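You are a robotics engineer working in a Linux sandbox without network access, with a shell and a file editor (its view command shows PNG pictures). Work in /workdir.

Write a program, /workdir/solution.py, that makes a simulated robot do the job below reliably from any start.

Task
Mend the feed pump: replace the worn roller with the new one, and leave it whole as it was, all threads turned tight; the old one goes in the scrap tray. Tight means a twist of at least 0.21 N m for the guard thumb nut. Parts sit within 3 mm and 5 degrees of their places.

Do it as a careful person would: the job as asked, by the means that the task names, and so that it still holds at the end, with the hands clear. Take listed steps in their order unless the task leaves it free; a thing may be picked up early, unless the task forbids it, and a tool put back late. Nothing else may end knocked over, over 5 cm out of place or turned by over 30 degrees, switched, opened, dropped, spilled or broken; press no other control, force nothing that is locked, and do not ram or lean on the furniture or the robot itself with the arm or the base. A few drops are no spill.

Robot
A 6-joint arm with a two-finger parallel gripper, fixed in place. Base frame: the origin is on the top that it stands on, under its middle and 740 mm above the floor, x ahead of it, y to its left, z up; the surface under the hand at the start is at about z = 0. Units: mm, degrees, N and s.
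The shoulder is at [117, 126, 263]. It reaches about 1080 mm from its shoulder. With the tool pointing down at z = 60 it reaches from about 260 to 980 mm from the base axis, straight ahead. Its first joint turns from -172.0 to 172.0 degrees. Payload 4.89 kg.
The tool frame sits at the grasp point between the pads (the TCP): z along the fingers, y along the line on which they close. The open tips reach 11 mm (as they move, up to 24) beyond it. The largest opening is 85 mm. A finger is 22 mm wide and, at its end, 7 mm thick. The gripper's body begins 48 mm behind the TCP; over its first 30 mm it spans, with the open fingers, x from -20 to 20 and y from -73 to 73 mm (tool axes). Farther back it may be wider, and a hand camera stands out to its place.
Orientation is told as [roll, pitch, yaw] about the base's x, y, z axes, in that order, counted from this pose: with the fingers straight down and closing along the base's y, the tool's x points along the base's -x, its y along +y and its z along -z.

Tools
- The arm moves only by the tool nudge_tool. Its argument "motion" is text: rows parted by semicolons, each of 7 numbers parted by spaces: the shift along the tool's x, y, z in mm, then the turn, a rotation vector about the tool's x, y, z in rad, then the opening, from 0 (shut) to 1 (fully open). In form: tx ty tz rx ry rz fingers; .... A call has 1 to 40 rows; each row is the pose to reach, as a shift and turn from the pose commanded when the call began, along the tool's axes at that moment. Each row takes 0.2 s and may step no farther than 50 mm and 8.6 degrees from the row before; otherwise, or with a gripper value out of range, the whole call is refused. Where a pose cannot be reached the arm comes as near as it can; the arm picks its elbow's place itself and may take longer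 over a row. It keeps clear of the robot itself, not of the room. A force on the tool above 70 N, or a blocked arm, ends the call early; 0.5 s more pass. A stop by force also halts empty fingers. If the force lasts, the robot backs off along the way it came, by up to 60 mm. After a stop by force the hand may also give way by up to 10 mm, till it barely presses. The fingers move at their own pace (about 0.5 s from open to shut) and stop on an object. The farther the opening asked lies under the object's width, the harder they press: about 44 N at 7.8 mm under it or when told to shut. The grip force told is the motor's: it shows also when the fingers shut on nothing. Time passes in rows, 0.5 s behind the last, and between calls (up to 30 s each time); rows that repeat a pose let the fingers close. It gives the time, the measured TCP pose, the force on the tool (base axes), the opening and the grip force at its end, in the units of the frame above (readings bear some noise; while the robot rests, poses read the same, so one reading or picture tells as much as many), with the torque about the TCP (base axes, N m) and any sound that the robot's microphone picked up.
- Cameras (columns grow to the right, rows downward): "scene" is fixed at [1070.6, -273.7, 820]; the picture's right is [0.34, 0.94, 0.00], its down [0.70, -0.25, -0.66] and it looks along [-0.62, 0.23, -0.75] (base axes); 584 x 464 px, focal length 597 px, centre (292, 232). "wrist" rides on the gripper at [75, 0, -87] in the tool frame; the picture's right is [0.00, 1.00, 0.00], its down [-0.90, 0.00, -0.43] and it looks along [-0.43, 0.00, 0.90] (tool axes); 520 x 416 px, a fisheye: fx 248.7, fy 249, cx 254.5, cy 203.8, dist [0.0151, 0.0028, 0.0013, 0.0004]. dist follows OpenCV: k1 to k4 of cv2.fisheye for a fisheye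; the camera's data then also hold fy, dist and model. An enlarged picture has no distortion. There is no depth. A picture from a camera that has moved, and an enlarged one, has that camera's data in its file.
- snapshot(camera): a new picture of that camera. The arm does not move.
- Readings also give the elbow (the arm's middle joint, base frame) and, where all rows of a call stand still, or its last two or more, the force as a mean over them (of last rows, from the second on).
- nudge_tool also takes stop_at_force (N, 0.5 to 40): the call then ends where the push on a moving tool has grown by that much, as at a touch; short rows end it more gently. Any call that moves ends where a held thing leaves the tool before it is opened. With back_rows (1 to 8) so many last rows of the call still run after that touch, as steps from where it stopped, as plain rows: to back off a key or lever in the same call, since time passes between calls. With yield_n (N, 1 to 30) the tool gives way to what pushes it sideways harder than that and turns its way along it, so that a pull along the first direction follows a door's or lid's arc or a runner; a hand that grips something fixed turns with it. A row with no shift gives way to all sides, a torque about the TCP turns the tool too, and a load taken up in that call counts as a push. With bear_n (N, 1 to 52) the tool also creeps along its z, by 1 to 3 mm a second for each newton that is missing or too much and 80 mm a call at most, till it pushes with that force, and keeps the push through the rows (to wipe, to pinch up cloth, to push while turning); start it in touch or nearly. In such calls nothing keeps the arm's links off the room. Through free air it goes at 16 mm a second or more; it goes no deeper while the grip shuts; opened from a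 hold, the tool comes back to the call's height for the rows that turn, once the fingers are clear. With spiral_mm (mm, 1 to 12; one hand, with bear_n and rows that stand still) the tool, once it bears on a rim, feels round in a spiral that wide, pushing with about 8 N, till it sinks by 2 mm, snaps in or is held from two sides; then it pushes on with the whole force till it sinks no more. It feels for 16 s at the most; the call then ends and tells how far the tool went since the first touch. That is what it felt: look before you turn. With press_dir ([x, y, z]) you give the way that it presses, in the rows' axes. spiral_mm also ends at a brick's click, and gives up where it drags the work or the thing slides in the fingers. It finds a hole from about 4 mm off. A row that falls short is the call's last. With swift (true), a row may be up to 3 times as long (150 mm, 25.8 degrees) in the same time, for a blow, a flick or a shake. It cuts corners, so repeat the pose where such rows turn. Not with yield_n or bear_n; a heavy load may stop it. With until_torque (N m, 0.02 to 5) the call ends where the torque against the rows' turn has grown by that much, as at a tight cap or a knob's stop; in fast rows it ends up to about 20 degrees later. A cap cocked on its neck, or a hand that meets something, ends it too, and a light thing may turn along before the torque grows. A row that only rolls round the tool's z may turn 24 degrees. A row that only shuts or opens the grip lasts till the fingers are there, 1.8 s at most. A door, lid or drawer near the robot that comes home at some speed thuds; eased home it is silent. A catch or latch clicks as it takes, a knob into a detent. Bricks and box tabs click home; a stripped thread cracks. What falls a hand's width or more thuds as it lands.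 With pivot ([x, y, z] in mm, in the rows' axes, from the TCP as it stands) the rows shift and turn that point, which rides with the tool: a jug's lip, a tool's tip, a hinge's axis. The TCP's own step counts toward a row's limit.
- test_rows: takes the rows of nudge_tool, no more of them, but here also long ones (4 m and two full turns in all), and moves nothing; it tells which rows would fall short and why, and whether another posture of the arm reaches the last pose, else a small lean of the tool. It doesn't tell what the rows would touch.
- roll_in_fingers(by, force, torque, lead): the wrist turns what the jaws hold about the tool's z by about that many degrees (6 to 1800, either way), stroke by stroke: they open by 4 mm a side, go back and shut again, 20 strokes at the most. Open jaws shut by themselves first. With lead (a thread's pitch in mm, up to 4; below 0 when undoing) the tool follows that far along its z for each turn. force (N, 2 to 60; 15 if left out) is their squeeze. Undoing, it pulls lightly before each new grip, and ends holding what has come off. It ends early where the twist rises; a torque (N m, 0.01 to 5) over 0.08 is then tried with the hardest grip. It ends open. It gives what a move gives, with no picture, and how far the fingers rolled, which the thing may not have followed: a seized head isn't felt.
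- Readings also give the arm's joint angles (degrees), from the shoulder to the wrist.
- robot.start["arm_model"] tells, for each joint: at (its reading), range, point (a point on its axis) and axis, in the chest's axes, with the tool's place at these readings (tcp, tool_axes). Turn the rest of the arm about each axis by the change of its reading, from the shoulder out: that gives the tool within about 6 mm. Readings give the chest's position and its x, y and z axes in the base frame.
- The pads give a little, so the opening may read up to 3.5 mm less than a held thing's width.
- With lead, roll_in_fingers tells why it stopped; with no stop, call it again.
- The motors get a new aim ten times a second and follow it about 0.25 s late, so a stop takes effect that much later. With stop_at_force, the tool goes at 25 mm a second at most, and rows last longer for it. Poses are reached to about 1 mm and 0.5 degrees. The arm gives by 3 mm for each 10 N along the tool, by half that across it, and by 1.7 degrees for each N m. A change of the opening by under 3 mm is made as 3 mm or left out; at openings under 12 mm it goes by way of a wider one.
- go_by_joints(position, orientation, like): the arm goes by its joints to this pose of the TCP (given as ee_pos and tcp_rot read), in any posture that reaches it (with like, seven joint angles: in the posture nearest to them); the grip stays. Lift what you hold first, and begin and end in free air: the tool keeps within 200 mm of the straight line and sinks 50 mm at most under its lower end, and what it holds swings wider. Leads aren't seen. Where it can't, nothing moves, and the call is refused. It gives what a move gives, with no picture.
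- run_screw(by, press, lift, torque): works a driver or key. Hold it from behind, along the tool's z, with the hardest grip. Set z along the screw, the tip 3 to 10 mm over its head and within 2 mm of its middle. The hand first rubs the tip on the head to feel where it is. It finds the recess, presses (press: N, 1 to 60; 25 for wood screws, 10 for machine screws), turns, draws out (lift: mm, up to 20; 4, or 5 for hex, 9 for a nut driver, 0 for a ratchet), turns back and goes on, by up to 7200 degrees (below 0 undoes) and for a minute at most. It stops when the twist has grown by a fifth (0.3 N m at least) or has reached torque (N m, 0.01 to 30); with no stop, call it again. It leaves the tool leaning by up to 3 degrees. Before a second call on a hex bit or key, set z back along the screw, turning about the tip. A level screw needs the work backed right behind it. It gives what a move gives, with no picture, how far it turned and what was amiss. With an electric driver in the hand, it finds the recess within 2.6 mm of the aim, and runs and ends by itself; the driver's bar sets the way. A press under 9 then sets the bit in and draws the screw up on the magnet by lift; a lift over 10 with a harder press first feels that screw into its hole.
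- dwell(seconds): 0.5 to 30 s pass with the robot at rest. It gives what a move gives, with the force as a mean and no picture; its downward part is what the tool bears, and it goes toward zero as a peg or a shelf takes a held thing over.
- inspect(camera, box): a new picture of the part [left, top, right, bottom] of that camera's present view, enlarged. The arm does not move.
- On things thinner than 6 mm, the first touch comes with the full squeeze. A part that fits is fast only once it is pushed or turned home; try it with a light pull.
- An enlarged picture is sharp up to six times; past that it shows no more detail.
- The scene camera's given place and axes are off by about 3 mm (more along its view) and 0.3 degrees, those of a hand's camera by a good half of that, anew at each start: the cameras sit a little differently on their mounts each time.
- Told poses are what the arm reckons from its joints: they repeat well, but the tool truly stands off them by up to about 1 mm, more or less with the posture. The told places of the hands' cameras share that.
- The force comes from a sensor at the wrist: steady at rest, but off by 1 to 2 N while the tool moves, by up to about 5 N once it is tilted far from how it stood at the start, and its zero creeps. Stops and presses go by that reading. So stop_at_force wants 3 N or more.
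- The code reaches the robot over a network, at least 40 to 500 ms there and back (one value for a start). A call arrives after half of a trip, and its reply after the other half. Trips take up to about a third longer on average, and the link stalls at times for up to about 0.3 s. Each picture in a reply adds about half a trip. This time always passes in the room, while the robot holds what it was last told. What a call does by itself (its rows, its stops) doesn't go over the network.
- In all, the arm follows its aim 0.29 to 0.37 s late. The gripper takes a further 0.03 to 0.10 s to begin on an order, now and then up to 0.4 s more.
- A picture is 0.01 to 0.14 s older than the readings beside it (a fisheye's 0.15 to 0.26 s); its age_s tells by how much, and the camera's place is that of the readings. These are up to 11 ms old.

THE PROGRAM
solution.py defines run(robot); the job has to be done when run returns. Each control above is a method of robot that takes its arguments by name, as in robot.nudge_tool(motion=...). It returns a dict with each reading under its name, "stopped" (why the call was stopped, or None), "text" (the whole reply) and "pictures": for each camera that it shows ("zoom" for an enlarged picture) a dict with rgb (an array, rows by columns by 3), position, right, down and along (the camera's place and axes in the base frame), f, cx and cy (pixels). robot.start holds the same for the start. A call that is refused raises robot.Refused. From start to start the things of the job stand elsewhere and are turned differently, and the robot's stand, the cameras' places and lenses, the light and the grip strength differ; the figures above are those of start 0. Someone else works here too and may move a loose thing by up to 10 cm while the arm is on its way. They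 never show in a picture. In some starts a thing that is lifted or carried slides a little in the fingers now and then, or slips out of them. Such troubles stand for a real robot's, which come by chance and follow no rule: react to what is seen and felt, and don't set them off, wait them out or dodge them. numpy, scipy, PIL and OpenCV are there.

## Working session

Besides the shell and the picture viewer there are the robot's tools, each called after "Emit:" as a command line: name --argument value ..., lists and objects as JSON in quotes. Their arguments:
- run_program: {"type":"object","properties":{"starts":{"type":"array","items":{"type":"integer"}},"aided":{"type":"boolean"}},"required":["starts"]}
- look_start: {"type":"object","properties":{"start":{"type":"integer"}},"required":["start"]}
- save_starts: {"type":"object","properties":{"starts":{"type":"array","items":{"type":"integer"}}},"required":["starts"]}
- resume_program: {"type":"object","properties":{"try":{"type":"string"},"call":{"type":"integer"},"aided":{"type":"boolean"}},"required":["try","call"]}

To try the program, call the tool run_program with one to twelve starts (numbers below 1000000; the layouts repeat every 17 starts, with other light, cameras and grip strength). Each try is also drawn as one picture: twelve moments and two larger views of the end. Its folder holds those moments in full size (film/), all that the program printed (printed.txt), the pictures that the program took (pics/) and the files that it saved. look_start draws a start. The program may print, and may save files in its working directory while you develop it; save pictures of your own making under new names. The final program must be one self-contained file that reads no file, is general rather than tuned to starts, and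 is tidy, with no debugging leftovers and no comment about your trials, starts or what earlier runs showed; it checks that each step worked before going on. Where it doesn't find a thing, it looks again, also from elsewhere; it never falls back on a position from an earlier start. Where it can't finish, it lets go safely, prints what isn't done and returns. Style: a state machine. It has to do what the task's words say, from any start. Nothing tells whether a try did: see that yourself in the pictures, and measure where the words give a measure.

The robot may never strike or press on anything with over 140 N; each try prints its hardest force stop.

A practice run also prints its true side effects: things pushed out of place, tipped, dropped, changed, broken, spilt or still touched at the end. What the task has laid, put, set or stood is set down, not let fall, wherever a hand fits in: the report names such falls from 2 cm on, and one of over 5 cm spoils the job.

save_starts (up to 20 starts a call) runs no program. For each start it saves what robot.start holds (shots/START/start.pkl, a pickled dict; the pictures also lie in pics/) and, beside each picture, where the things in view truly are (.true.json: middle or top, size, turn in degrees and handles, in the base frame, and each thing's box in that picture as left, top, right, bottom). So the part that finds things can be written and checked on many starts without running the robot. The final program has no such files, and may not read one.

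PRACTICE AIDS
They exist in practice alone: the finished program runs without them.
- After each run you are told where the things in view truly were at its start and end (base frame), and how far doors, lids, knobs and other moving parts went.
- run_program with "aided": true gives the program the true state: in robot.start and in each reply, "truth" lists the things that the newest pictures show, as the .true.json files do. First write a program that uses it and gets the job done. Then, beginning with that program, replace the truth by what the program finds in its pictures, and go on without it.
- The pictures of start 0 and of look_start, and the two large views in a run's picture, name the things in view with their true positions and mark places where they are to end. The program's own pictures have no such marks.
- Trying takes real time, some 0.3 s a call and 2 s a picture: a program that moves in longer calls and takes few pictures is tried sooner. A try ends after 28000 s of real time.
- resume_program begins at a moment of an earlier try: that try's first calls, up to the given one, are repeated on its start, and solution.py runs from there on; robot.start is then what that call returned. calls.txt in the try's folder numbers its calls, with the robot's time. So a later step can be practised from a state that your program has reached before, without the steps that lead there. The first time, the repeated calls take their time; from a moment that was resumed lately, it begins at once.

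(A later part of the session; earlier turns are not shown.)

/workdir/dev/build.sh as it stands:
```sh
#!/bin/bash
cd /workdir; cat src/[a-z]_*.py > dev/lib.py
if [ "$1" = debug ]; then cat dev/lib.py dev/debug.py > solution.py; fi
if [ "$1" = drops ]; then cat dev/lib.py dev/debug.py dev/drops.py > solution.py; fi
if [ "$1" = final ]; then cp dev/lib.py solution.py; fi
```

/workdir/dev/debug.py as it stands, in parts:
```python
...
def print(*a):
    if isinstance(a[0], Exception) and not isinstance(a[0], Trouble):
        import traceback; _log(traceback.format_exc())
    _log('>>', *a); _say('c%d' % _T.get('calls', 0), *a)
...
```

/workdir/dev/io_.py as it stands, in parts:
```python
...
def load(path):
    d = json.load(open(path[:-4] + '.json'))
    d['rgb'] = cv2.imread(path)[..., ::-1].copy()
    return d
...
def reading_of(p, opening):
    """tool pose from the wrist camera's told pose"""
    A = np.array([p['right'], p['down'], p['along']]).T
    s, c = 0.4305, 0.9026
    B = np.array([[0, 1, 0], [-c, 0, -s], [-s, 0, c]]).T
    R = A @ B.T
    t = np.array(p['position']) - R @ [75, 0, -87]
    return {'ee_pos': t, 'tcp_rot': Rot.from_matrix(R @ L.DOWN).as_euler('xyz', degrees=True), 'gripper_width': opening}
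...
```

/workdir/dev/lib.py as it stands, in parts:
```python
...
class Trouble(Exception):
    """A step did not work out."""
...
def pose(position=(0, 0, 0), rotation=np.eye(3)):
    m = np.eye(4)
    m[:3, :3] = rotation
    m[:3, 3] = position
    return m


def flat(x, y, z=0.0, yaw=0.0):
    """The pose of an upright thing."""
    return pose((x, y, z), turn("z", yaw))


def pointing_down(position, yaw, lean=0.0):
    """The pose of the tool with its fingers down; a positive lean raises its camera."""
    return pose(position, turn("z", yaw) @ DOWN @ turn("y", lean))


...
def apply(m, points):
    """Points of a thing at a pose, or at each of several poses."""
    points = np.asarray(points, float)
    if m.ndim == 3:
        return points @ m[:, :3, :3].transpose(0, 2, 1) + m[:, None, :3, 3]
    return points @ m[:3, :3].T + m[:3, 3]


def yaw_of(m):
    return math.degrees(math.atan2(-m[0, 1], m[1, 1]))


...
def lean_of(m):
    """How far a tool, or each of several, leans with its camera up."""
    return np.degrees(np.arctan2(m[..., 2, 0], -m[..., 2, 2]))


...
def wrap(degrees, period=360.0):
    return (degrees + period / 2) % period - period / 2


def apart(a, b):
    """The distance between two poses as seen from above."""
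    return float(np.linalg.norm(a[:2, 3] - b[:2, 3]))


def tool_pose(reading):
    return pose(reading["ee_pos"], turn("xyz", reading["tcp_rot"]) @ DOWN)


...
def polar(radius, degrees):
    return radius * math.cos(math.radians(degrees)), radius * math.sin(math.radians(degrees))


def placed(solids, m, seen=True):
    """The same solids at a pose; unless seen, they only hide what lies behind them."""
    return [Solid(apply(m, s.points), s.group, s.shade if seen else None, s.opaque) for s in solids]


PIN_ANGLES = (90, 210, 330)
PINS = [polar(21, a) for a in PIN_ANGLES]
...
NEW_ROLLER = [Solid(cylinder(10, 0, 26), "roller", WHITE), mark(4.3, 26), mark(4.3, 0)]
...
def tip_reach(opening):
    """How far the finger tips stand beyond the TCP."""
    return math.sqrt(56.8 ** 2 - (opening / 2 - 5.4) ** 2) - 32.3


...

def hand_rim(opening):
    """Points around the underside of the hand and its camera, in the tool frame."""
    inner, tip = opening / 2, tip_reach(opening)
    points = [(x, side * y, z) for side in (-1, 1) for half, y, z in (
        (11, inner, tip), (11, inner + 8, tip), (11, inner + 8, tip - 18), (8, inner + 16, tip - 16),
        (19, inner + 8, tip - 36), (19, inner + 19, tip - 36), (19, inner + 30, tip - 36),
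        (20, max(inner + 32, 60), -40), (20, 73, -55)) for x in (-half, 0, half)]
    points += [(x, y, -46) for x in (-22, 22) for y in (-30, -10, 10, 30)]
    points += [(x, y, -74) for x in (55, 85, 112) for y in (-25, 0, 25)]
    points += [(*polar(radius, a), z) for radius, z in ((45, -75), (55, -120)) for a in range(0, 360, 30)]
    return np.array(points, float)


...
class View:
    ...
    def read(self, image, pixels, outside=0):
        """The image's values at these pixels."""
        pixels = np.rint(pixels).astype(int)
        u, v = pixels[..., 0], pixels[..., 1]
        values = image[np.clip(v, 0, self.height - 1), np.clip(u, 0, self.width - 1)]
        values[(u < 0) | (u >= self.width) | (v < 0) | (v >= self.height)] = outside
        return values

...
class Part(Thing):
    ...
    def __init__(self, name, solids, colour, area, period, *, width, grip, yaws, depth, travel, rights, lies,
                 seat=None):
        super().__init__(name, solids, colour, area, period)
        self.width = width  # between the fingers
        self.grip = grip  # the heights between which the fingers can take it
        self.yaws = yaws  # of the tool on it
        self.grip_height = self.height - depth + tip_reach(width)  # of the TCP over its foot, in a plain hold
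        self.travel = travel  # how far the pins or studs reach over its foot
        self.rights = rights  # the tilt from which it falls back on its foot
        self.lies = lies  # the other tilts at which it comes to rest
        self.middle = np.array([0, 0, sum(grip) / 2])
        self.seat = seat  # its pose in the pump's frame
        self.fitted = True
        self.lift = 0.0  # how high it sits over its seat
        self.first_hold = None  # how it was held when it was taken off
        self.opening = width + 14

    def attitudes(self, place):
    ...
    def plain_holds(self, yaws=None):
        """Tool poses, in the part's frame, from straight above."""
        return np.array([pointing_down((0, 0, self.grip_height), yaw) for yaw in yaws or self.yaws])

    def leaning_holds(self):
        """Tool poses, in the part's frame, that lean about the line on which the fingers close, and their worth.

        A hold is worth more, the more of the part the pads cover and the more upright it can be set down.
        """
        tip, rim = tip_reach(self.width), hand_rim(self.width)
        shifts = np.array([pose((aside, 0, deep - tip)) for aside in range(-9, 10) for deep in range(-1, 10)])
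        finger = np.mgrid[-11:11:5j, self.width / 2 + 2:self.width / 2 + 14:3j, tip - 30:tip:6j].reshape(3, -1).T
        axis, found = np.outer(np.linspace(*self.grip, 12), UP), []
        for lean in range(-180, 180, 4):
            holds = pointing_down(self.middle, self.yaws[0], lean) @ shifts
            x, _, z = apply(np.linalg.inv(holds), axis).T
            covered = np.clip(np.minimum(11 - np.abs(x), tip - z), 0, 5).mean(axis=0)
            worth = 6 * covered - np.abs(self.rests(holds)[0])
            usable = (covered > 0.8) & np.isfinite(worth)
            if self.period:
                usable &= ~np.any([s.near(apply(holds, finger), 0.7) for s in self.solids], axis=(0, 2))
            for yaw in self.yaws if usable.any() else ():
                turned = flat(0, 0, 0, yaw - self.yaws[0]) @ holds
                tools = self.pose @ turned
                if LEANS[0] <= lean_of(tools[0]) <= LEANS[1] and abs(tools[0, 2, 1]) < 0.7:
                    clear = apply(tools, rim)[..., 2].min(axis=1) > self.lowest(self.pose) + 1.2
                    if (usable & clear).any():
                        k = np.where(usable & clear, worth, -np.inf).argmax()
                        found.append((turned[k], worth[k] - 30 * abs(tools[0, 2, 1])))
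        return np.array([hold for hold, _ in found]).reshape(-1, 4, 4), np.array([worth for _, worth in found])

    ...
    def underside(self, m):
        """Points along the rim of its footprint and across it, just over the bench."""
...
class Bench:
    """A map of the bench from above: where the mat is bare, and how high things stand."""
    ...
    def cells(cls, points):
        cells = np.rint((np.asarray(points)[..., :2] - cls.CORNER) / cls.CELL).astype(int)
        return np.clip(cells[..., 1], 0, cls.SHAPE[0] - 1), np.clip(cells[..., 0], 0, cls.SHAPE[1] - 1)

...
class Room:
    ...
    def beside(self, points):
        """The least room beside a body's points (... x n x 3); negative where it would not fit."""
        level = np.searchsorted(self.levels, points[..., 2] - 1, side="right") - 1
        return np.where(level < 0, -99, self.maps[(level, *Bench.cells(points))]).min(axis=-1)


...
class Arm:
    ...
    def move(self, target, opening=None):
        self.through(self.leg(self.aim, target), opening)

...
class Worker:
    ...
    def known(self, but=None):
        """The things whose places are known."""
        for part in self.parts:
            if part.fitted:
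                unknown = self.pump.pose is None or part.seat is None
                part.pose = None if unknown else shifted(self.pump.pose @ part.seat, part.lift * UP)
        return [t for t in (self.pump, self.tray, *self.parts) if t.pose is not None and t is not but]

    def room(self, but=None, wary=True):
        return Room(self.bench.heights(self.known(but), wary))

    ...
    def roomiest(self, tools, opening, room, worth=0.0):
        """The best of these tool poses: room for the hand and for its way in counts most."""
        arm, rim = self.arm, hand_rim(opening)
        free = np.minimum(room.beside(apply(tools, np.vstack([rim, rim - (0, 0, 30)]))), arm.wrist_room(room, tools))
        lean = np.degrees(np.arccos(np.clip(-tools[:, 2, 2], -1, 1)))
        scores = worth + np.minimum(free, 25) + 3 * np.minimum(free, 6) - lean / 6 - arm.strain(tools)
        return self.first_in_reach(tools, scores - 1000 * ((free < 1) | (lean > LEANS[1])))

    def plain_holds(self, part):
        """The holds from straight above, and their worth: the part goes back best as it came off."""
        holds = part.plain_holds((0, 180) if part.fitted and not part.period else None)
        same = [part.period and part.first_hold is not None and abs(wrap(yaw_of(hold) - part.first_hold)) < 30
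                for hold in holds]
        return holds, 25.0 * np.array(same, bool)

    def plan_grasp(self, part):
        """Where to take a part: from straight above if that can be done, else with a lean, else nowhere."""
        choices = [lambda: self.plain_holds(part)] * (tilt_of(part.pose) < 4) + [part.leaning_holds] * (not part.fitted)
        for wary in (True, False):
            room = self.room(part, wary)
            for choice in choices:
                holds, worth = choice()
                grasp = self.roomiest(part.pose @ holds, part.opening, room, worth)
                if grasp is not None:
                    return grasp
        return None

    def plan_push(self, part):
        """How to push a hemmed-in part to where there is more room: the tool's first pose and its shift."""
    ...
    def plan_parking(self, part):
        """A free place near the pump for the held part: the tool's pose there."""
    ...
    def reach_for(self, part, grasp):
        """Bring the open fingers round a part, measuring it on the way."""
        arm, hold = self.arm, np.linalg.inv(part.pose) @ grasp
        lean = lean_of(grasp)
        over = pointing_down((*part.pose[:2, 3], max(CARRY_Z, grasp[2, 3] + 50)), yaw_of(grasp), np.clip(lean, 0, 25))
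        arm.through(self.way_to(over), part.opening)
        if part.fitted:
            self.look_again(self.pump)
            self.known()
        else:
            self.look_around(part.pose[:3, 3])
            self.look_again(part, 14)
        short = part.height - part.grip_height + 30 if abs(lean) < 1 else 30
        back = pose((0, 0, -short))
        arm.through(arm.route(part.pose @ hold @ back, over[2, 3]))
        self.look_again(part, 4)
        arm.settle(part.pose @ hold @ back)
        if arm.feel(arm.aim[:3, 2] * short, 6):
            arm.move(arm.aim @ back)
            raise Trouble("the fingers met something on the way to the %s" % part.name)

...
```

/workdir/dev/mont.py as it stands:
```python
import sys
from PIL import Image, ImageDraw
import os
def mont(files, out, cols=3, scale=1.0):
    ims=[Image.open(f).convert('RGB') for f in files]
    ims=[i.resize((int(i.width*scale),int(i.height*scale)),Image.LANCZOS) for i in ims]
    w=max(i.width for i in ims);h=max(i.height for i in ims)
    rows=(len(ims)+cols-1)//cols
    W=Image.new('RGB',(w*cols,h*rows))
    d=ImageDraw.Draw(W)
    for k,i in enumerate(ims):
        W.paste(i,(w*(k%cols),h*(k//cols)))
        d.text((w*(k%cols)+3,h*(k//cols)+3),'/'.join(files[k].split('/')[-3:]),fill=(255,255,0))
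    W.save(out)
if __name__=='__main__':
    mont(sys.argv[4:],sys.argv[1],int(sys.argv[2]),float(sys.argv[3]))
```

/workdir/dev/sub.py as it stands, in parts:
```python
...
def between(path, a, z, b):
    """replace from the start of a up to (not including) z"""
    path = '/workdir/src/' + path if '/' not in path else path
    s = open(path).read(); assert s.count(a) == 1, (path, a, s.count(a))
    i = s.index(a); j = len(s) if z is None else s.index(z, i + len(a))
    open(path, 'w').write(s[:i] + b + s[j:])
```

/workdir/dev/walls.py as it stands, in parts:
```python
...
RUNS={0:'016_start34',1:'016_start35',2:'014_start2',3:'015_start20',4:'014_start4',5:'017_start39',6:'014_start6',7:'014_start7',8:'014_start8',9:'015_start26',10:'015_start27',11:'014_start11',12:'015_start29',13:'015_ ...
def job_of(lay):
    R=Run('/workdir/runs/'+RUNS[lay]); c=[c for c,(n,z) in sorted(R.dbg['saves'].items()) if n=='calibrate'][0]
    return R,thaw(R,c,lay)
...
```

View /workdir/runs/028_start2043/film.png

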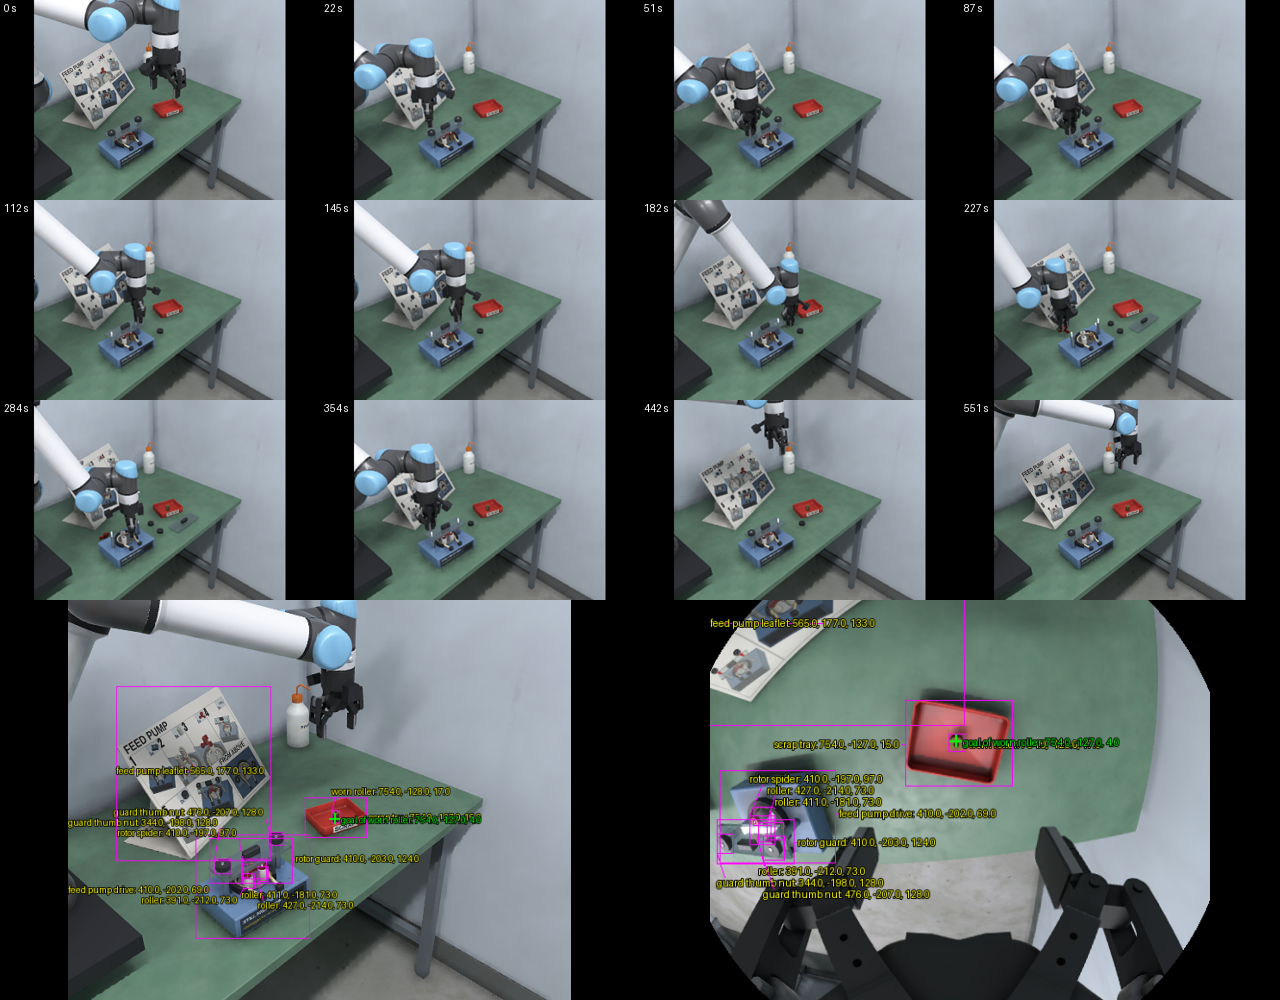

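View /workdir/runs/029_start3068/film.png

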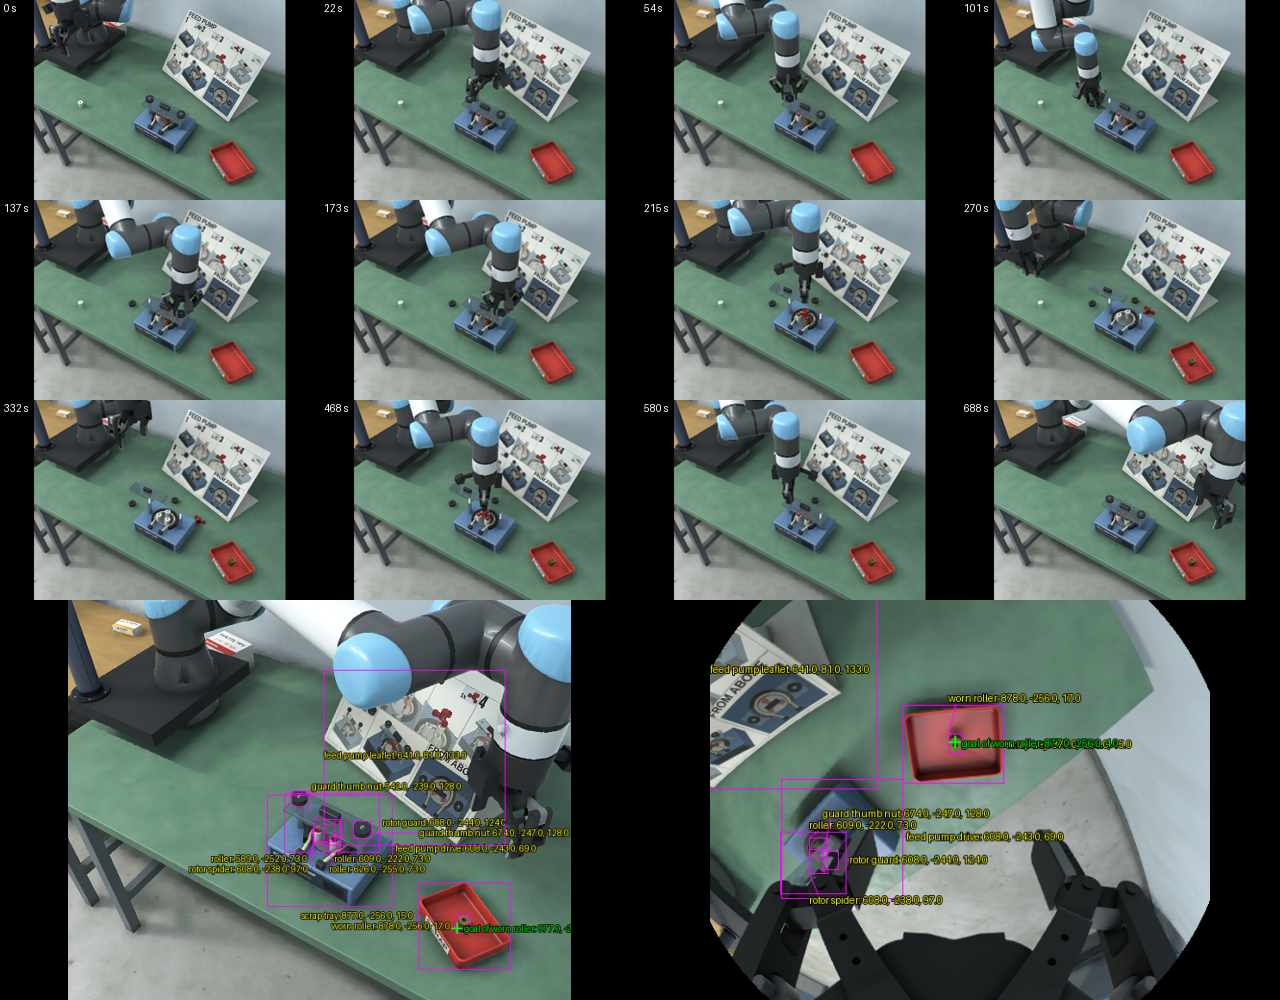

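```bash
cd /workdir/runs/029_start3068; ls | head; ls film; head -5 calls.txt | cut -c1-300; wc -l calls.txt; grep -n "stop\|limit" calls.txt | cut -c1-220 | head -60
```

```text
calls.txt
film
film.png
pics
printed.txt
solution.py
00_0s.png
01_22s.png
02_54s.png
03_101s.png
04_137s.png
05_173s.png
06_215s.png
07_270s.png
08_332s.png
09_468s.png
10_580s.png
11_688s.png
1 0.2 s test_rows
2 2.5 s nudge_tool
3 2.8 s snapshot
4 3.2 s inspect
5 5.7 s inspect
351 calls.txt
```

```bash
cd /workdir; cat > /tmp/p.py <<'E'
import sys,glob; sys.path.insert(0,'/workdir/dev')
from io_ import *
for f in sorted(glob.glob('/workdir/runs/029_start3068/pics/*.png')):
    p=json.load(open(f[:-4]+'.json'))
    if 'scene' in f: continue
    r=reading_of(p,85)
    print(f.split('/')[-1], np.round(r['ee_pos']), np.round(r['tcp_rot']), round(p['f']))
E
python3 /tmp/p.py | sed -n 70,150p; sed -n 195,275p runs/029_start3068/calls.txt | tr '\n' ';'
```

```text
250_wrist.png [ 704. -137.  192.] [ 0.  0. 76.] 249
251_zoom.png [ 704. -137.  192.] [ 0.  0. 76.] 1345
256_wrist.png [ 704. -137.  193.] [-0.  8. 76.] 249
257_zoom.png [ 704. -137.  193.] [-0.  8. 76.] 1382
259_zoom.png [ 704. -137.   63.] [-0.  8. 76.] 795
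265_wrist.png [ 459. -271.  190.] [0. 8. 0.] 249
267_zoom.png [ 459. -270.   73.] [0. 8. 0.] 628
275_wrist.png [ 463. -272.  191.] [0. 0. 0.] 249
276_zoom.png [ 463. -272.  191.] [0. 0. 0.] 1351
278_zoom.png [ 463. -270.   51.] [0. 0. 0.] 719
284_zoom.png [ 609. -244.  191.] [ 0. -0. 27.] 369
286_zoom.png [ 609. -243.  142.] [ 0. -0. 27.] 631
287_zoom.png [ 609. -243.  142.] [ 0. -0. 27.] 313
293_zoom.png [ 609. -243.  150.] [ 0. -0. 27.] 785
296_wrist.png [ 439. -104.  191.] [0. 0. 0.] 249
297_zoom.png [ 440. -104.  191.] [0. 0. 0.] 660
299_zoom.png [ 440. -102.   54.] [0. 0. 0.] 410
305_zoom.png [ 608. -243.  191.] [ 0. -0. -3.] 426
307_zoom.png [ 608. -244.  186.] [ 0. -0. -3.] 361
308_zoom.png [ 608. -244.  186.] [ 0. -0. -3.] 440
314_zoom.png [ 609. -243.  177.] [ 0. -0. -3.] 422
317_wrist.png [ 427. -199.  191.] [  0.   0. -10.] 249
318_zoom.png [ 427. -199.  191.] [  0.   0. -10.] 1363
320_zoom.png [ 427. -198.   45.] [  0.   0. -10.] 670
325_zoom.png [ 544. -239.  191.] [ -0.  -0. 121.] 299
327_zoom.png [ 544. -239.  178.] [ -0.  -0. 121.] 562
328_zoom.png [ 544. -239.  178.] [ -0.  -0. 121.] 282
354_zoom.png [ 544. -239.  177.] [  0.   0. -75.] 734
357_wrist.png [569. -91. 191.] [ 0. -0. 28.] 249
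358_zoom.png [569. -91. 191.] [ 0. -0. 28.] 1363
360_zoom.png [571. -90.  46.] [ 0. -0. 28.] 670
365_zoom.png [ 676. -248.  191.] [ -0.  -0. 129.] 453
367_zoom.png [ 675. -247.  177.] [ -0.  -0. 129.] 562
368_zoom.png [ 675. -247.  177.] [ -0.  -0. 129.] 444
391_zoom.png [ 676. -247.  178.] [  -0.    0. -139.] 739
394_zoom.png [ 610. -243.  259.] [  -0.    0. -142.] 527
396_zoom.png [ 879. -255.  259.] [   0.    0. -131.] 964
397_zoom.png [ 879. -255.  259.] [   0.    0. -131.] 1335
195 385.6 s nudge_tool;196 386.9 s nudge_tool;197 388.2 s nudge_tool;198 389.6 s nudge_tool;199 390.9 s nudge_tool;200 395.1 s test_rows;201 397.4 s nudge_tool;202 397.6 s snapshot;203 398.1 s inspect;204 400.6 s nudge_tool;205 400.9 s inspect;206 402.5 s nudge_tool;207 403.8 s nudge_tool;208 405.1 s nudge_tool;209 406.4 s nudge_tool;210 407.7 s nudge_tool;211 410.4 s test_rows;212 412.7 s nudge_tool;213 413.1 s snapshot;214 413.5 s inspect;215 416.1 s nudge_tool;216 419.4 s test_rows;217 422.0 s nudge_tool;218 422.2 s snapshot;219 422.7 s inspect;220 425.0 s nudge_tool;221 425.3 s inspect;222 426.9 s nudge_tool;223 429.1 s nudge_tool;224 430.3 s nudge_tool;225 431.0 s test_rows;226 435.1 s nudge_tool;227 435.3 s snapshot;228 437.3 s nudge_tool;229 437.5 s inspect;230 439.8 s nudge_tool;231 442.1 s nudge_tool;232 443.4 s nudge_tool;233 444.7 s nudge_tool;234 445.0 s test_rows;235 447.1 s nudge_tool;236 447.4 s snapshot;237 447.8 s inspect;238 450.1 s nudge_tool;239 450.4 s inspect;240 452.0 s nudge_tool;241 453.7 s nudge_tool;242 455.0 s nudge_tool;243 455.4 s test_rows;244 458.3 s nudge_tool;245 458.6 s inspect;246 460.4 s nudge_tool;247 460.6 s inspect;248 461.9 s inspect;249 463.4 s nudge_tool;250 465.8 s nudge_tool;251 467.1 s nudge_tool;252 468.4 s nudge_tool;253 468.6 s inspect;254 469.1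 s test_rows;255 471.6 s nudge_tool;256 471.9 s snapshot;257 472.3 s inspect;258 474.6 s nudge_tool;259 474.9 s inspect;260 476.4 s nudge_tool;261 478.1 s nudge_tool;262 479.4 s nudge_tool;263 479.8 s test_rows;264 482.9 s nudge_tool;265 483.2 s inspect;266 484.9 s nudge_tool;267 485.2 s inspect;268 485.7 s inspect;269 487.3 s nudge_tool;270 490.8 s nudge_tool;271 492.1 s nudge_tool;272 493.4 s nudge_tool;273 493.6 s inspect;274 494.1 s test_rows;275 496.5 s nudge_tool;
```

```bash
cd /workdir; python3 /tmp/p.py | sed -n 30,70p
```

```text
134_zoom.png [ 610. -243.  192.] [-0.  0. 75.] 417
136_zoom.png [ 610. -243.  192.] [-0.  0. 75.] 430
139_zoom.png [ 627. -254.  191.] [  0.   0. -33.] 344
141_zoom.png [ 627. -254.  115.] [  0.   0. -33.] 704
149_zoom.png [ 883. -254.  191.] [  0.  -0. -20.] 684
151_zoom.png [ 879. -256.   82.] [  0.  -0. -20.] 460
152_zoom.png [ 879. -256.   82.] [  0.  -0. -20.] 600
160_wrist.png [ 252. -316.  191.] [  0.   0. -75.] 249
161_zoom.png [ 252. -316.  191.] [ -0.   0. -75.] 1351
163_zoom.png [ 249. -315.   55.] [  0.   0. -75.] 700
169_zoom.png [ 628. -254.  191.] [  0.   0. -33.] 343
171_zoom.png [ 627. -255.  145.] [  0.   0. -33.] 600
172_zoom.png [ 627. -255.  145.] [  0.   0. -33.] 289
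178_zoom.png [ 628. -255.  127.] [  0.   0. -33.] 770
181_wrist.png [ 643. -114.  191.] [-0. -0. 75.] 249
182_zoom.png [ 643. -114.  191.] [-0. -0. 75.] 1351
184_zoom.png [ 644. -113.   51.] [-0. -0. 75.] 718
188_wrist.png [609. -75. 379.] [  0.   0. -10.] 249
189_zoom.png [610. -75. 378.] [  0.   0. -10.] 1374
190_zoom.png [609. -75. 379.] [  0.   0. -10.] 1260
191_zoom.png [609. -75. 379.] [  0.   0. -10.] 1184
193_zoom.png [ 699. -142.  249.] [ 0. -0. -4.] 1335
196_zoom.png [ 699. -142.  199.] [ -0.   0. -94.] 1144
198_zoom.png [ 699. -142.  199.] [ -0.   0. 176.] 1148
202_wrist.png [ 508. -261.  379.] [  0.  -0. -10.] 249
203_zoom.png [ 508. -261.  379.] [  0.  -0. -10.] 1296
204_zoom.png [ 508. -261.  379.] [  0.  -0. -10.] 1278
205_zoom.png [ 508. -261.  379.] [  0.  -0. -10.] 1126
207_zoom.png [ 696. -145.  249.] [ 0.  0. -5.] 1335
209_zoom.png [ 695. -146.  199.] [ -0.   0. -95.] 1146
211_zoom.png [ 696. -146.  199.] [ -0.  -0. 175.] 1147
215_wrist.png [ 702. -138.  191.] [-0. -0. 76.] 249
216_zoom.png [ 702. -138.  191.] [-0. -0. 76.] 1351
218_zoom.png [ 703. -142.   62.] [ -0. -11.  76.] 752
227_wrist.png [ 704. -137.  192.] [-0. -0. 76.] 249
228_zoom.png [ 704. -137.  192.] [-0. -0. 76.] 1347
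230_zoom.png [ 703. -142.   63.] [ -0. -11.  76.] 757
238_wrist.png [ 704. -138.  192.] [ 0. -0. 76.] 249
239_zoom.png [ 704. -138.  192.] [ 0. -0. 76.] 1347
242_zoom.png [ 703. -142.   62.] [  0. -11.  76.] 753
250_wrist.png [ 704. -137.  192.] [ 0.  0. 76.] 249
```

```bash
cd /workdir/runs/029_start3068/pics; python3 /workdir/dev/mont.py /tmp/m.png 4 0.7 181_wrist.png 182_zoom.png 184_zoom.png 188_wrist.png 193_zoom.png 207_zoom.png 215_wrist.png 218_zoom.png 230_zoom.png 242_zoom.png 250_wrist.png 259_zoom.png
```

```text
(no output)
```

View /tmp/m.png

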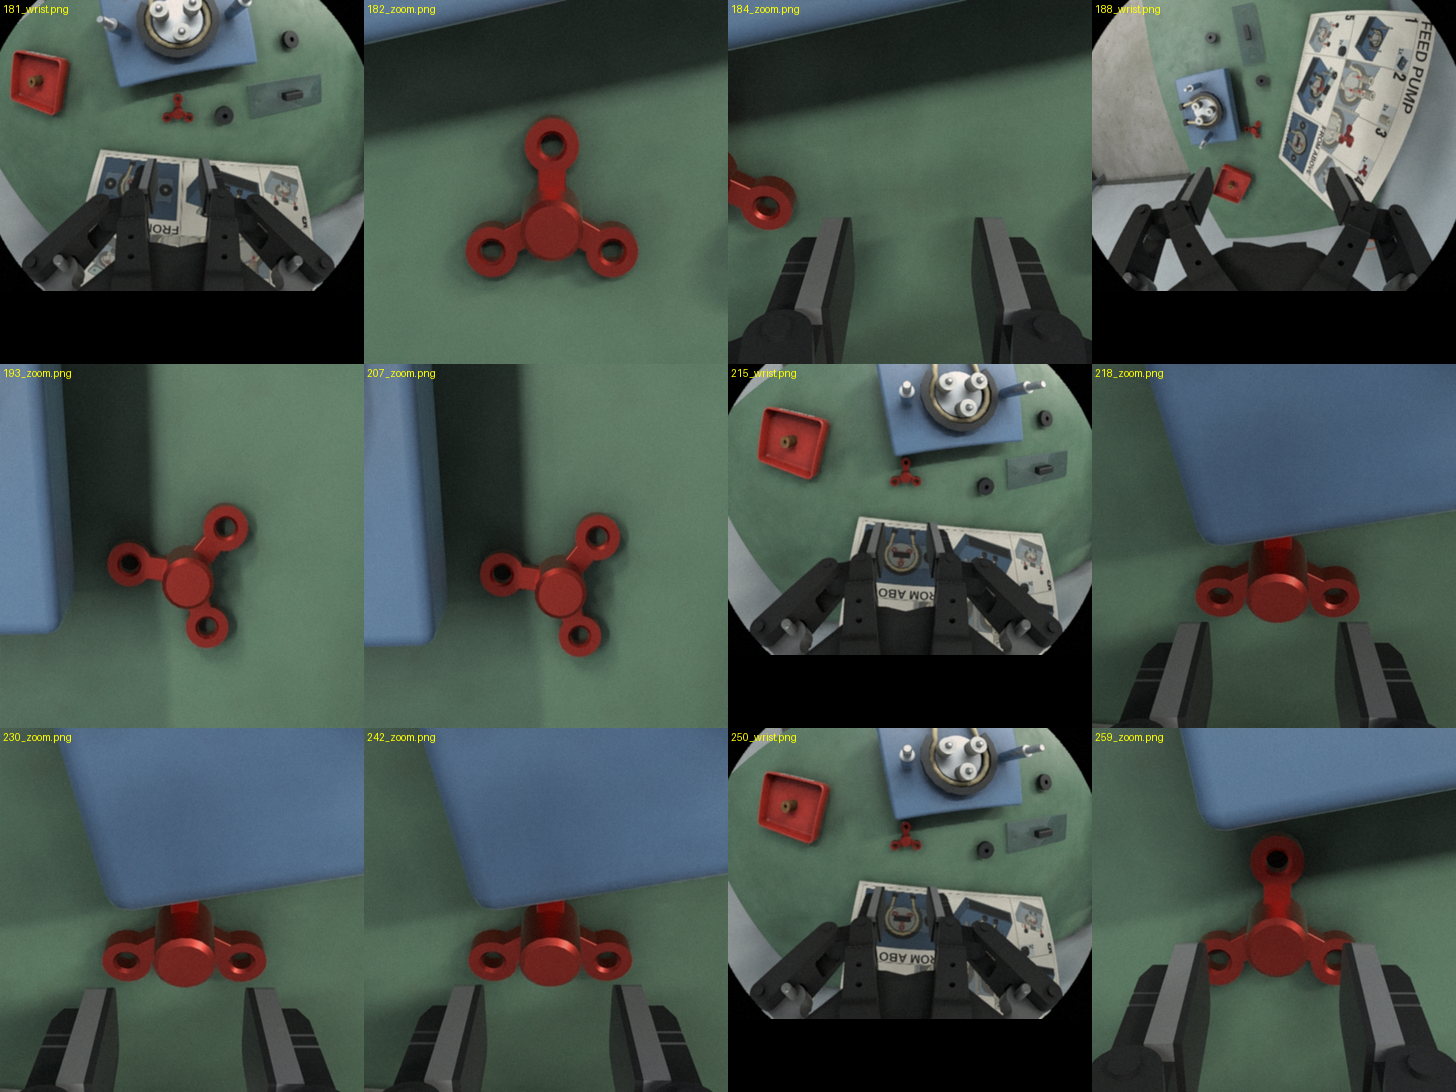

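```bash
cd /workdir; cat dev/walls.py | head -40; cat > /tmp/c.py <<'E'
import sys; sys.path.insert(0,'/workdir/dev')
from io_ import *
import lib as L
pump=L.flat(608,-243,0,-3)
pre=L.pointing_down((703,-142,62),76,0)
for lean in (-11,11):
    t=L.pointing_down((703,-142,62),76,lean)
    print(lean, np.round(L.Rotation.from_matrix(t[:3,:3]@L.DOWN).as_euler('xyz',degrees=True)))
    for adv in (0,10,20,30):
        m=t@L.pose((0,0,adv))
        top=L.apply(pump,(66,0,137))
        print('  adv',adv,'stud top in tool frame',np.round(L.apply(np.linalg.inv(m),top)))
E
python3 /tmp/c.py
```

```text
import sys,re; sys.path.insert(0,'/workdir/dev')
from io_ import *
RUNS={0:'016_start34',1:'016_start35',2:'014_start2',3:'015_start20',4:'014_start4',5:'017_start39',6:'014_start6',7:'014_start7',8:'014_start8',9:'015_start26',10:'015_start27',11:'014_start11',12:'015_start29',13:'015_start30',14:'015_start31',15:'015_start32',16:'015_start33'}
def job_of(lay):
    R=Run('/workdir/runs/'+RUNS[lay]); c=[c for c,(n,z) in sorted(R.dbg['saves'].items()) if n=='calibrate'][0]
    return R,thaw(R,c,lay)
if __name__=='__main__':
    ims=[]
    for lay in RUNS:
        R,job=job_of(lay); b=job.bench
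        im=np.zeros(b.SHAPE+(3,),np.uint8); top=b.top()
        im[b.taken]=(90,90,90); im[top]=(0,60,120); im[b.bare]=(0,160,0)
        r,c=b.cells(job.arm.foot); cv2.circle(im,(int(c),int(r)),70,(255,255,0),1); cv2.circle(im,(int(c),int(r)),3,(255,0,0),-1)
        im=np.ascontiguousarray(im[::-1][130:660]); cv2.putText(im,str(lay),(5,30),0,1,(255,255,255),2); ims.append(im)
    grid(ims,6,scale=0.55)
-11 [ -0. -11.  76.]
  adv 0 stud top in tool frame [ 92.   3. -94.]
  adv 10 stud top in tool frame [  92.    3. -104.]
  adv 20 stud top in tool frame [  92.    3. -114.]
  adv 30 stud top in tool frame [  92.    3. -124.]
11 [ 0. 11. 76.]
  adv 0 stud top in tool frame [121.   3. -53.]
  adv 10 stud top in tool frame [121.   3. -63.]
  adv 20 stud top in tool frame [121.   3. -73.]
  adv 30 stud top in tool frame [121.   3. -83.]
```

```bash
cd /workdir; grep -n "hand_rim" src/*.py; cat dev/sub.py; cd dev; cat > /tmp/e.py <<'E'
from sub import *
import re
p='/workdir/src/b_shapes.py'
s=open(p).read()
i=s.index('def hand_rim'); 
new='''def hand_rim(opening, spacing=8.0):
    """Points on the underside of the hand and its camera, in the tool frame; too close for a stud to pass between."""
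    def ticks(low, high):
        return np.linspace(low, high, math.ceil(abs(high - low) / spacing) + 1)

    inner, tip, link = opening / 2, tip_reach(opening), max(opening / 2 + 32, 60)
    faces = [(-half, half, side * near, side * far, z) for side in (-1, 1) for half, near, far, z in (
        (11, inner, inner + 8, tip), (11, inner + 8, inner + 8, tip - 18), (8, inner + 16, inner + 16, tip - 16),
        (19, inner + 8, inner + 30, tip - 36), (20, inner + 32, link, -40), (20, link, 73, -55))]
    faces += [(-22, 22, -30, 30, -46), (55, 112, -25, 25, -74)]
    points = [(x, y, z) for x0, x1, y0, y1, z in faces for x in ticks(x0, x1) for y in ticks(y0, y1)]
    points += [(*polar(radius, a), z) for radius, z in ((37, -75), (45, -75), (55, -120))
               for a in np.arange(0, 360, min(30, math.degrees(spacing / radius)))]
    return np.array(points, float)


'''
open(p,'w').write(s[:i]+new)
p='/workdir/src/d_things.py'
s=open(p).read()
assert s.count('hand_rim(self.width)')==2
s=s.replace('hand_rim(self.width)','hand_rim(self.width, spacing=60)')
s=s.replace('''        self.first_hold = None  # how it was held when it was taken off
''','''        self.first_hold = None  # how it was held when it was taken off
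        self.blocked = []  # the tool poses on the way to which the hand met something
''')
open(p,'w').write(s)
p='/workdir/src/f_worker.py'
s=open(p).read()
old='''                holds, worth = choice()
                grasp = self.roomiest(part.pose @ holds, part.opening, room, worth)
'''
new='''                holds, worth = choice()
                tools = part.pose @ holds
                knocks = sum(alike(tools, tool) for tool in part.blocked)
                grasp = self.roomiest(tools, part.opening, room, worth - 150 * knocks)
'''
assert old in s; s=s.replace(old,new)
old='''            arm.move(arm.aim @ back)
            raise Trouble("the fingers met'''
new='''            part.blocked.append(grasp)
            arm.move(arm.aim @ back)
            raise Trouble("the hand met'''
assert old in s; s=s.replace(old,new)
open(p,'w').write(s)
p='/workdir/src/a_head.py'
s=open(p).read()
old='''def tool_pose(reading):'''
new='''def alike(poses, m):
    """Tell which of these poses are within some 15 mm and 15 degrees of the pose m."""
    return (np.abs(poses - m)[:, :3] < (0.25, 0.25, 0.25, 15)).all(axis=(1, 2))


def tool_pose(reading):'''
s=s.replace(old,new); open(p,'w').write(s)
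E
PYTHONPATH=. python3 /tmp/e.py; cd ..; tail -5 src/b_shapes.py | cat -A | tail -4; dev/build.sh; cd dev; python3 -c "
import lib as L
for o in (12,34,43,85): print(o,len(L.hand_rim(o)),len(L.hand_rim(o,60)))"; diff <(tail -c 200 ../keep/src020/b_shapes.py | tail -3) <(tail -3 ../src/b_shapes.py)
```

```text
src/b_shapes.py:117:def hand_rim(opening):
src/d_things.py:77:        tip, rim = tip_reach(self.width), hand_rim(self.width)
src/d_things.py:104:        best, places, rim = np.full(len(holds), np.inf), holds.copy(), hand_rim(self.width)
src/f_worker.py:264:        arm, rim = self.arm, hand_rim(opening)
src/f_worker.py:293:        body, rim = part.underside(part.pose) + level * UP, hand_rim(PUSH_OPENING)
src/f_worker.py:329:        rim = np.vstack([apply(level, hand_rim(part.opening)), apply(plain, hand_rim(part.opening)), body])
src/f_worker.py:425:            points = np.vstack([apply(place, hand_rim(part.opening)), part.underside(place @ self.in_hand)])
def sub(path, a, b):
    path = '/workdir/src/' + path if '/' not in path else path
    s = open(path).read(); assert s.count(a) == 1, (path, a, s.count(a)); open(path, 'w').write(s.replace(a, b))
def between(path, a, z, b):
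    """replace from the start of a up to (not including) z"""
    path = '/workdir/src/' + path if '/' not in path else path
    s = open(path).read(); assert s.count(a) == 1, (path, a, s.count(a))
    i = s.index(a); j = len(s) if z is None else s.index(z, i + len(a))
    open(path, 'w').write(s[:i] + b + s[j:])
               for a in np.arange(0, 360, min(30, math.degrees(spacing / radius)))]$
    return np.array(points, float)$
$
$
12 407 84
34 395 84
43 383 84
85 359 80
```

```bash
cd /workdir/dev; cat > /tmp/t.py <<'E'
import sys,time,importlib.util; sys.path.insert(0,'/workdir/dev')
from walls import *
import lib as L
spec=importlib.util.spec_from_file_location('old','/workdir/keep/v020.py'); O=importlib.util.module_from_spec(spec); spec.loader.exec_module(O)
newrim=L.hand_rim
def use(old): L.hand_rim=(lambda o,spacing=0: O.hand_rim(o)) if old else newrim
def true_room(job,part,g):
    rim=newrim(part.opening,2.0)
    return job.room(part,False).beside(L.apply(g,np.vstack([rim,rim-(0,0,30)])))
for lay in RUNS:
    R,job=job_of(lay)
    job.arm.aim=L.pointing_down((*job.pump.pose[:2,3],200),0)
    out=[]
    for k in range(1):
        job.worn.seat=job.new.seat=L.flat(*L.PINS[2],L.ROLLER_Z,330)
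    for n in job.nuts: n.fitted=False; n.pose=None
    for part in (job.guard,job.spider,job.worn):
        for pin in ((0,1,2) if part is job.worn else (2,)):
            if part is job.worn:
                job.worn.seat=L.flat(*L.PINS[pin],L.ROLLER_Z,L.PIN_ANGLES[pin])
                job.pump.solids=L.DRIVE+[s for k in range(3) if k!=pin for s in L.placed(L.NEW_ROLLER[:1],L.flat(*L.PINS[k],L.ROLLER_Z))]
            job.known(); job.part=part; r=[]
            for old in (1,0):
                use(old); t=time.time(); g=job.plan_grasp(part)
                r.append('None' if g is None else '%4d/%2.0f'%(L.wrap(L.yaw_of(g)-L.yaw_of(job.pump.pose)),true_room(job,part,g)))
            out.append(part.name[:2]+' '+'>'.join(r))
        part.fitted=False; part.pose=None
    tt=[]
    for part in (job.nuts[0],job.guard):
        job.part=part; job.in_hand=np.linalg.inv(part.plain_holds()[0]); ps=[]
        for old in (1,0):
            use(old); t=time.time(); ps.append(job.plan_parking(part)); tt.append('%.1f'%(time.time()-t))
        tt.append('d%.0f'%L.apart(*ps))
    print(lay,' | '.join(out),tt,flush=True)
E
python3 /tmp/t.py
```

```text
0 gu    0/51>   0/51 | sp   30/33>  30/33 | wo  -90/ 8> -90/ 8 | wo   30/ 9>  30/ 9 | wo  -30/ 8> -30/ 8 ['0.3', '0.8', 'd0', '0.4', '0.8', 'd0']
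1 gu    0/52>   0/52 | sp   30/32>  30/32 | wo   90/ 9>  90/ 9 | wo   30/ 8>  30/ 8 | wo  -30/ 8> -30/ 8 ['0.4', '0.9', 'd27', '0.4', '1.0', 'd0']
2 gu    0/49>   0/49 | sp   30/32>  30/32 | wo  -90/ 8> -90/ 8 | wo -150/ 9>-150/ 9 | wo  -30/ 8> -30/ 8 ['0.3', '0.8', 'd0', '0.4', '0.8', 'd0']
3 gu    0/52>   0/52 | sp   30/31>  30/31 | wo   90/ 9>  90/ 9 | wo   30/ 8>  30/ 8 | wo  -30/ 7> -30/ 7 ['0.4', '1.0', 'd0', '0.5', '1.0', 'd0']
4 gu    0/52>   0/52 | sp   30/32>  30/32 | wo   90/ 9>  90/ 9 | wo   30/ 8>  30/ 8 | wo  -30/ 8> -30/ 8 ['0.3', '0.8', 'd0', '0.4', '0.8', 'd0']
5 gu    0/50>   0/50 | sp   30/32>  30/32 | wo   90/ 8>  90/ 8 | wo   30/ 8>  30/ 8 | wo  -30/ 8> -30/ 8 ['0.4', '1.0', 'd0', '0.4', '1.0', 'd0']
6 gu    0/50>   0/50 | sp   30/33>  30/33 | wo   90/ 8>  90/ 8 | wo   30/ 9>  30/ 9 | wo  -30/ 8> -30/ 8 ['0.4', '1.0', 'd0', '0.5', '1.1', 'd0']
7 gu    0/50>   0/50 | sp   30/32>  30/32 | wo  -90/ 8> -90/ 8 | wo -150/ 9>-150/ 9 | wo  -30/ 9> -30/ 9 ['0.3', '0.9', 'd0', '0.4', '0.9', 'd0']
8 gu    0/51>   0/51 | sp   30/31>  30/31 | wo   90/ 9>  90/ 9 | wo   30/ 8>  30/ 8 | wo  -30/ 8> -30/ 8 ['0.3', '0.9', 'd0', '0.4', '0.9', 'd0']
9 gu    0/52>   0/52 | sp   30/32>  30/32 | wo  -90/ 9> -90/ 9 | wo   30/ 8>  30/ 8 | wo  -30/ 8> -30/ 8 ['0.3', '0.8', 'd0', '0.3', '0.8', 'd0']
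10 gu    0/51>   0/51 | sp   30/33>  30/33 | wo   90/ 8>  90/ 8 | wo   30/ 9>  30/ 9 | wo  -30/ 8> -30/ 8 ['0.3', '0.8', 'd0', '0.4', '0.9', 'd0']
11 gu    0/50>   0/50 | sp   30/32>  30/32 | wo   90/ 8>  90/ 8 | wo   30/ 8>  30/ 8 | wo  -30/ 9> -30/ 9 ['0.3', '0.8', 'd0', '0.4', '0.9', 'd0']
12 gu    0/49>   0/49 | sp   30/33>  30/33 | wo   90/10>  90/10 | wo   30/ 9>  30/ 9 | wo  -30/ 8> -30/ 8 ['0.4', '0.8', 'd12', '0.4', '0.9', 'd0']
13 gu    0/50>   0/50 | sp   30/32>  30/32 | wo   90/ 9>  90/ 9 | wo   30/ 8>  30/ 8 | wo  -30/ 8> -30/ 8 ['0.4', '0.9', 'd0', '0.4', '1.0', 'd326']
14 gu    0/52>   0/52 | sp   30/32>  30/32 | wo   90/ 9>  90/ 9 | wo   30/ 7>  30/ 7 | wo  -30/ 7> -30/ 7 ['0.4', '0.9', 'd0', '0.4', '1.0', 'd0']
15 gu    0/50>   0/50 | sp   30/32>  30/32 | wo  -90/ 9> -90/ 9 | wo   30/ 9>  30/ 9 | wo  -30/ 8> -30/ 8 ['0.4', '1.1', 'd0', '0.5', '1.1', 'd0']
16 gu    0/50>   0/50 | sp   30/32>  30/32 | wo   90/ 9>  90/ 9 | wo   30/ 8>  30/ 8 | wo  -30/ 8> -30/ 8 ['0.4', '1.1', 'd0', '0.5', '1.1', 'd0']
```

```bash
cd /workdir/dev; cat > /tmp/t2.py <<'E'
import sys,time,importlib.util; sys.path.insert(0,'/workdir/dev')
from walls import *
import lib as L
from multiprocessing import Pool
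spec=importlib.util.spec_from_file_location('old','/workdir/keep/v020.py'); O=importlib.util.module_from_spec(spec); spec.loader.exec_module(O)
newrim=L.hand_rim
def use(old): L.hand_rim=(lambda o,spacing=0: O.hand_rim(o)) if old else newrim
def true_room(job,part,g,opening):
    rim=newrim(opening,2.0)
    return job.room(part,False).beside(L.apply(g,np.vstack([rim,rim-(0,0,30)])))
def one(lay):
    cv2.setNumThreads(1)
    rng=np.random.default_rng(lay); R,job=job_of(lay); res=[]
    job.arm.aim=L.pointing_down((*job.pump.pose[:2,3],200),0)
    for p in job.parts: p.fitted=False; p.pose=None
    for k in range(8):
        part=[job.spider,job.nuts[0],job.new,job.guard][k%4]; job.part=part
        while True:
            m=job.pump.pose@L.flat(rng.uniform(-190,190),rng.uniform(-170,170),0,rng.uniform(0,360))
            d=job.room(part,False).beside(part.underside(m))
            near=np.abs(L.apply(np.linalg.inv(job.pump.pose),part.underside(m))[:,:2])-(95,70)
            if d>2 and near.max(axis=1).min()<25 and job.bench.top()[L.Bench.cells(m[:3,3])]: break
        part.pose=m; r=[]
        for old in (1,0):
            use(old); t=time.time(); g=job.plan_grasp(part); kind='grasp'; op=part.opening
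            if g is None:
                kind='push'; op=12
                try: g,_=job.plan_push(part)
                except L.Trouble: kind='none'
            r.append((kind,None if g is None else float(true_room(job,part,g,op)),time.time()-t, None if g is None else float(L.lean_of(g))))
        res.append((lay,part.name,r)); part.pose=None
    return res
with Pool(4) as p: res=sum(p.map(one,list(RUNS)),[])
from collections import Counter
for i,n in enumerate(('old','new')):
    print(n,Counter(r[i][0] for _,_,r in res),'colliding',sum(r[i][1] is not None and r[i][1]<0.5 for _,_,r in res),'time max %.1f mean %.1f'%(max(r[i][2] for _,_,r in res),np.mean([r[i][2] for _,_,r in res])))
for lay,n,r in res:
    if r[1][0]!='grasp' or r[1][1]<2: print(lay,n,[(a,b and round(b,1),d and round(d)) for a,b,c,d in r])
E
nproc; timeout 560 python3 /tmp/t2.py
```

```text
2
old Counter({'grasp': 126, 'push': 7, 'none': 3}) colliding 20 time max 17.7 mean 1.2
new Counter({'grasp': 124, 'push': 8, 'none': 4}) colliding 6 time max 13.7 mean 1.4
1 new roller [('push', 3.0, 20), ('push', 3.0, 20)]
2 thumb nut 1 [('push', 6.0, 40), ('push', 6.0, 40)]
2 guard [('push', 30.0, 0.0), ('push', 30.0, 0.0)]
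5 guard [('push', 27.6, 0.0), ('push', 27.6, 0.0)]
6 new roller [('push', 6.6, 20), ('push', 6.6, 20)]
6 thumb nut 1 [('grasp', -8.4, 0.0), ('grasp', -3.0, 0.0)]
9 spider [('push', 6.6, 20), ('push', 6.6, 20)]
9 new roller [('grasp', -3.0, 24), ('push', -3.0, 20)]
10 spider [('push', 10.8, 0.0), ('push', 10.8, 0.0)]
10 thumb nut 1 [('grasp', -3.0, 0.0), ('none', None, None)]
12 new roller [('grasp', -3.0, 0.0), ('grasp', -3.0, 0.0)]
12 new roller [('none', None, None), ('none', None, None)]
13 spider [('grasp', -3.0, 0.0), ('grasp', -3.0, 0.0)]
13 new roller [('none', None, None), ('none', None, None)]
15 new roller [('grasp', -3.0, 4), ('grasp', -3.0, 4)]
15 new roller [('grasp', -3.0, -8), ('grasp', -3.0, -8)]
16 new roller [('none', None, None), ('none', None, None)]
```

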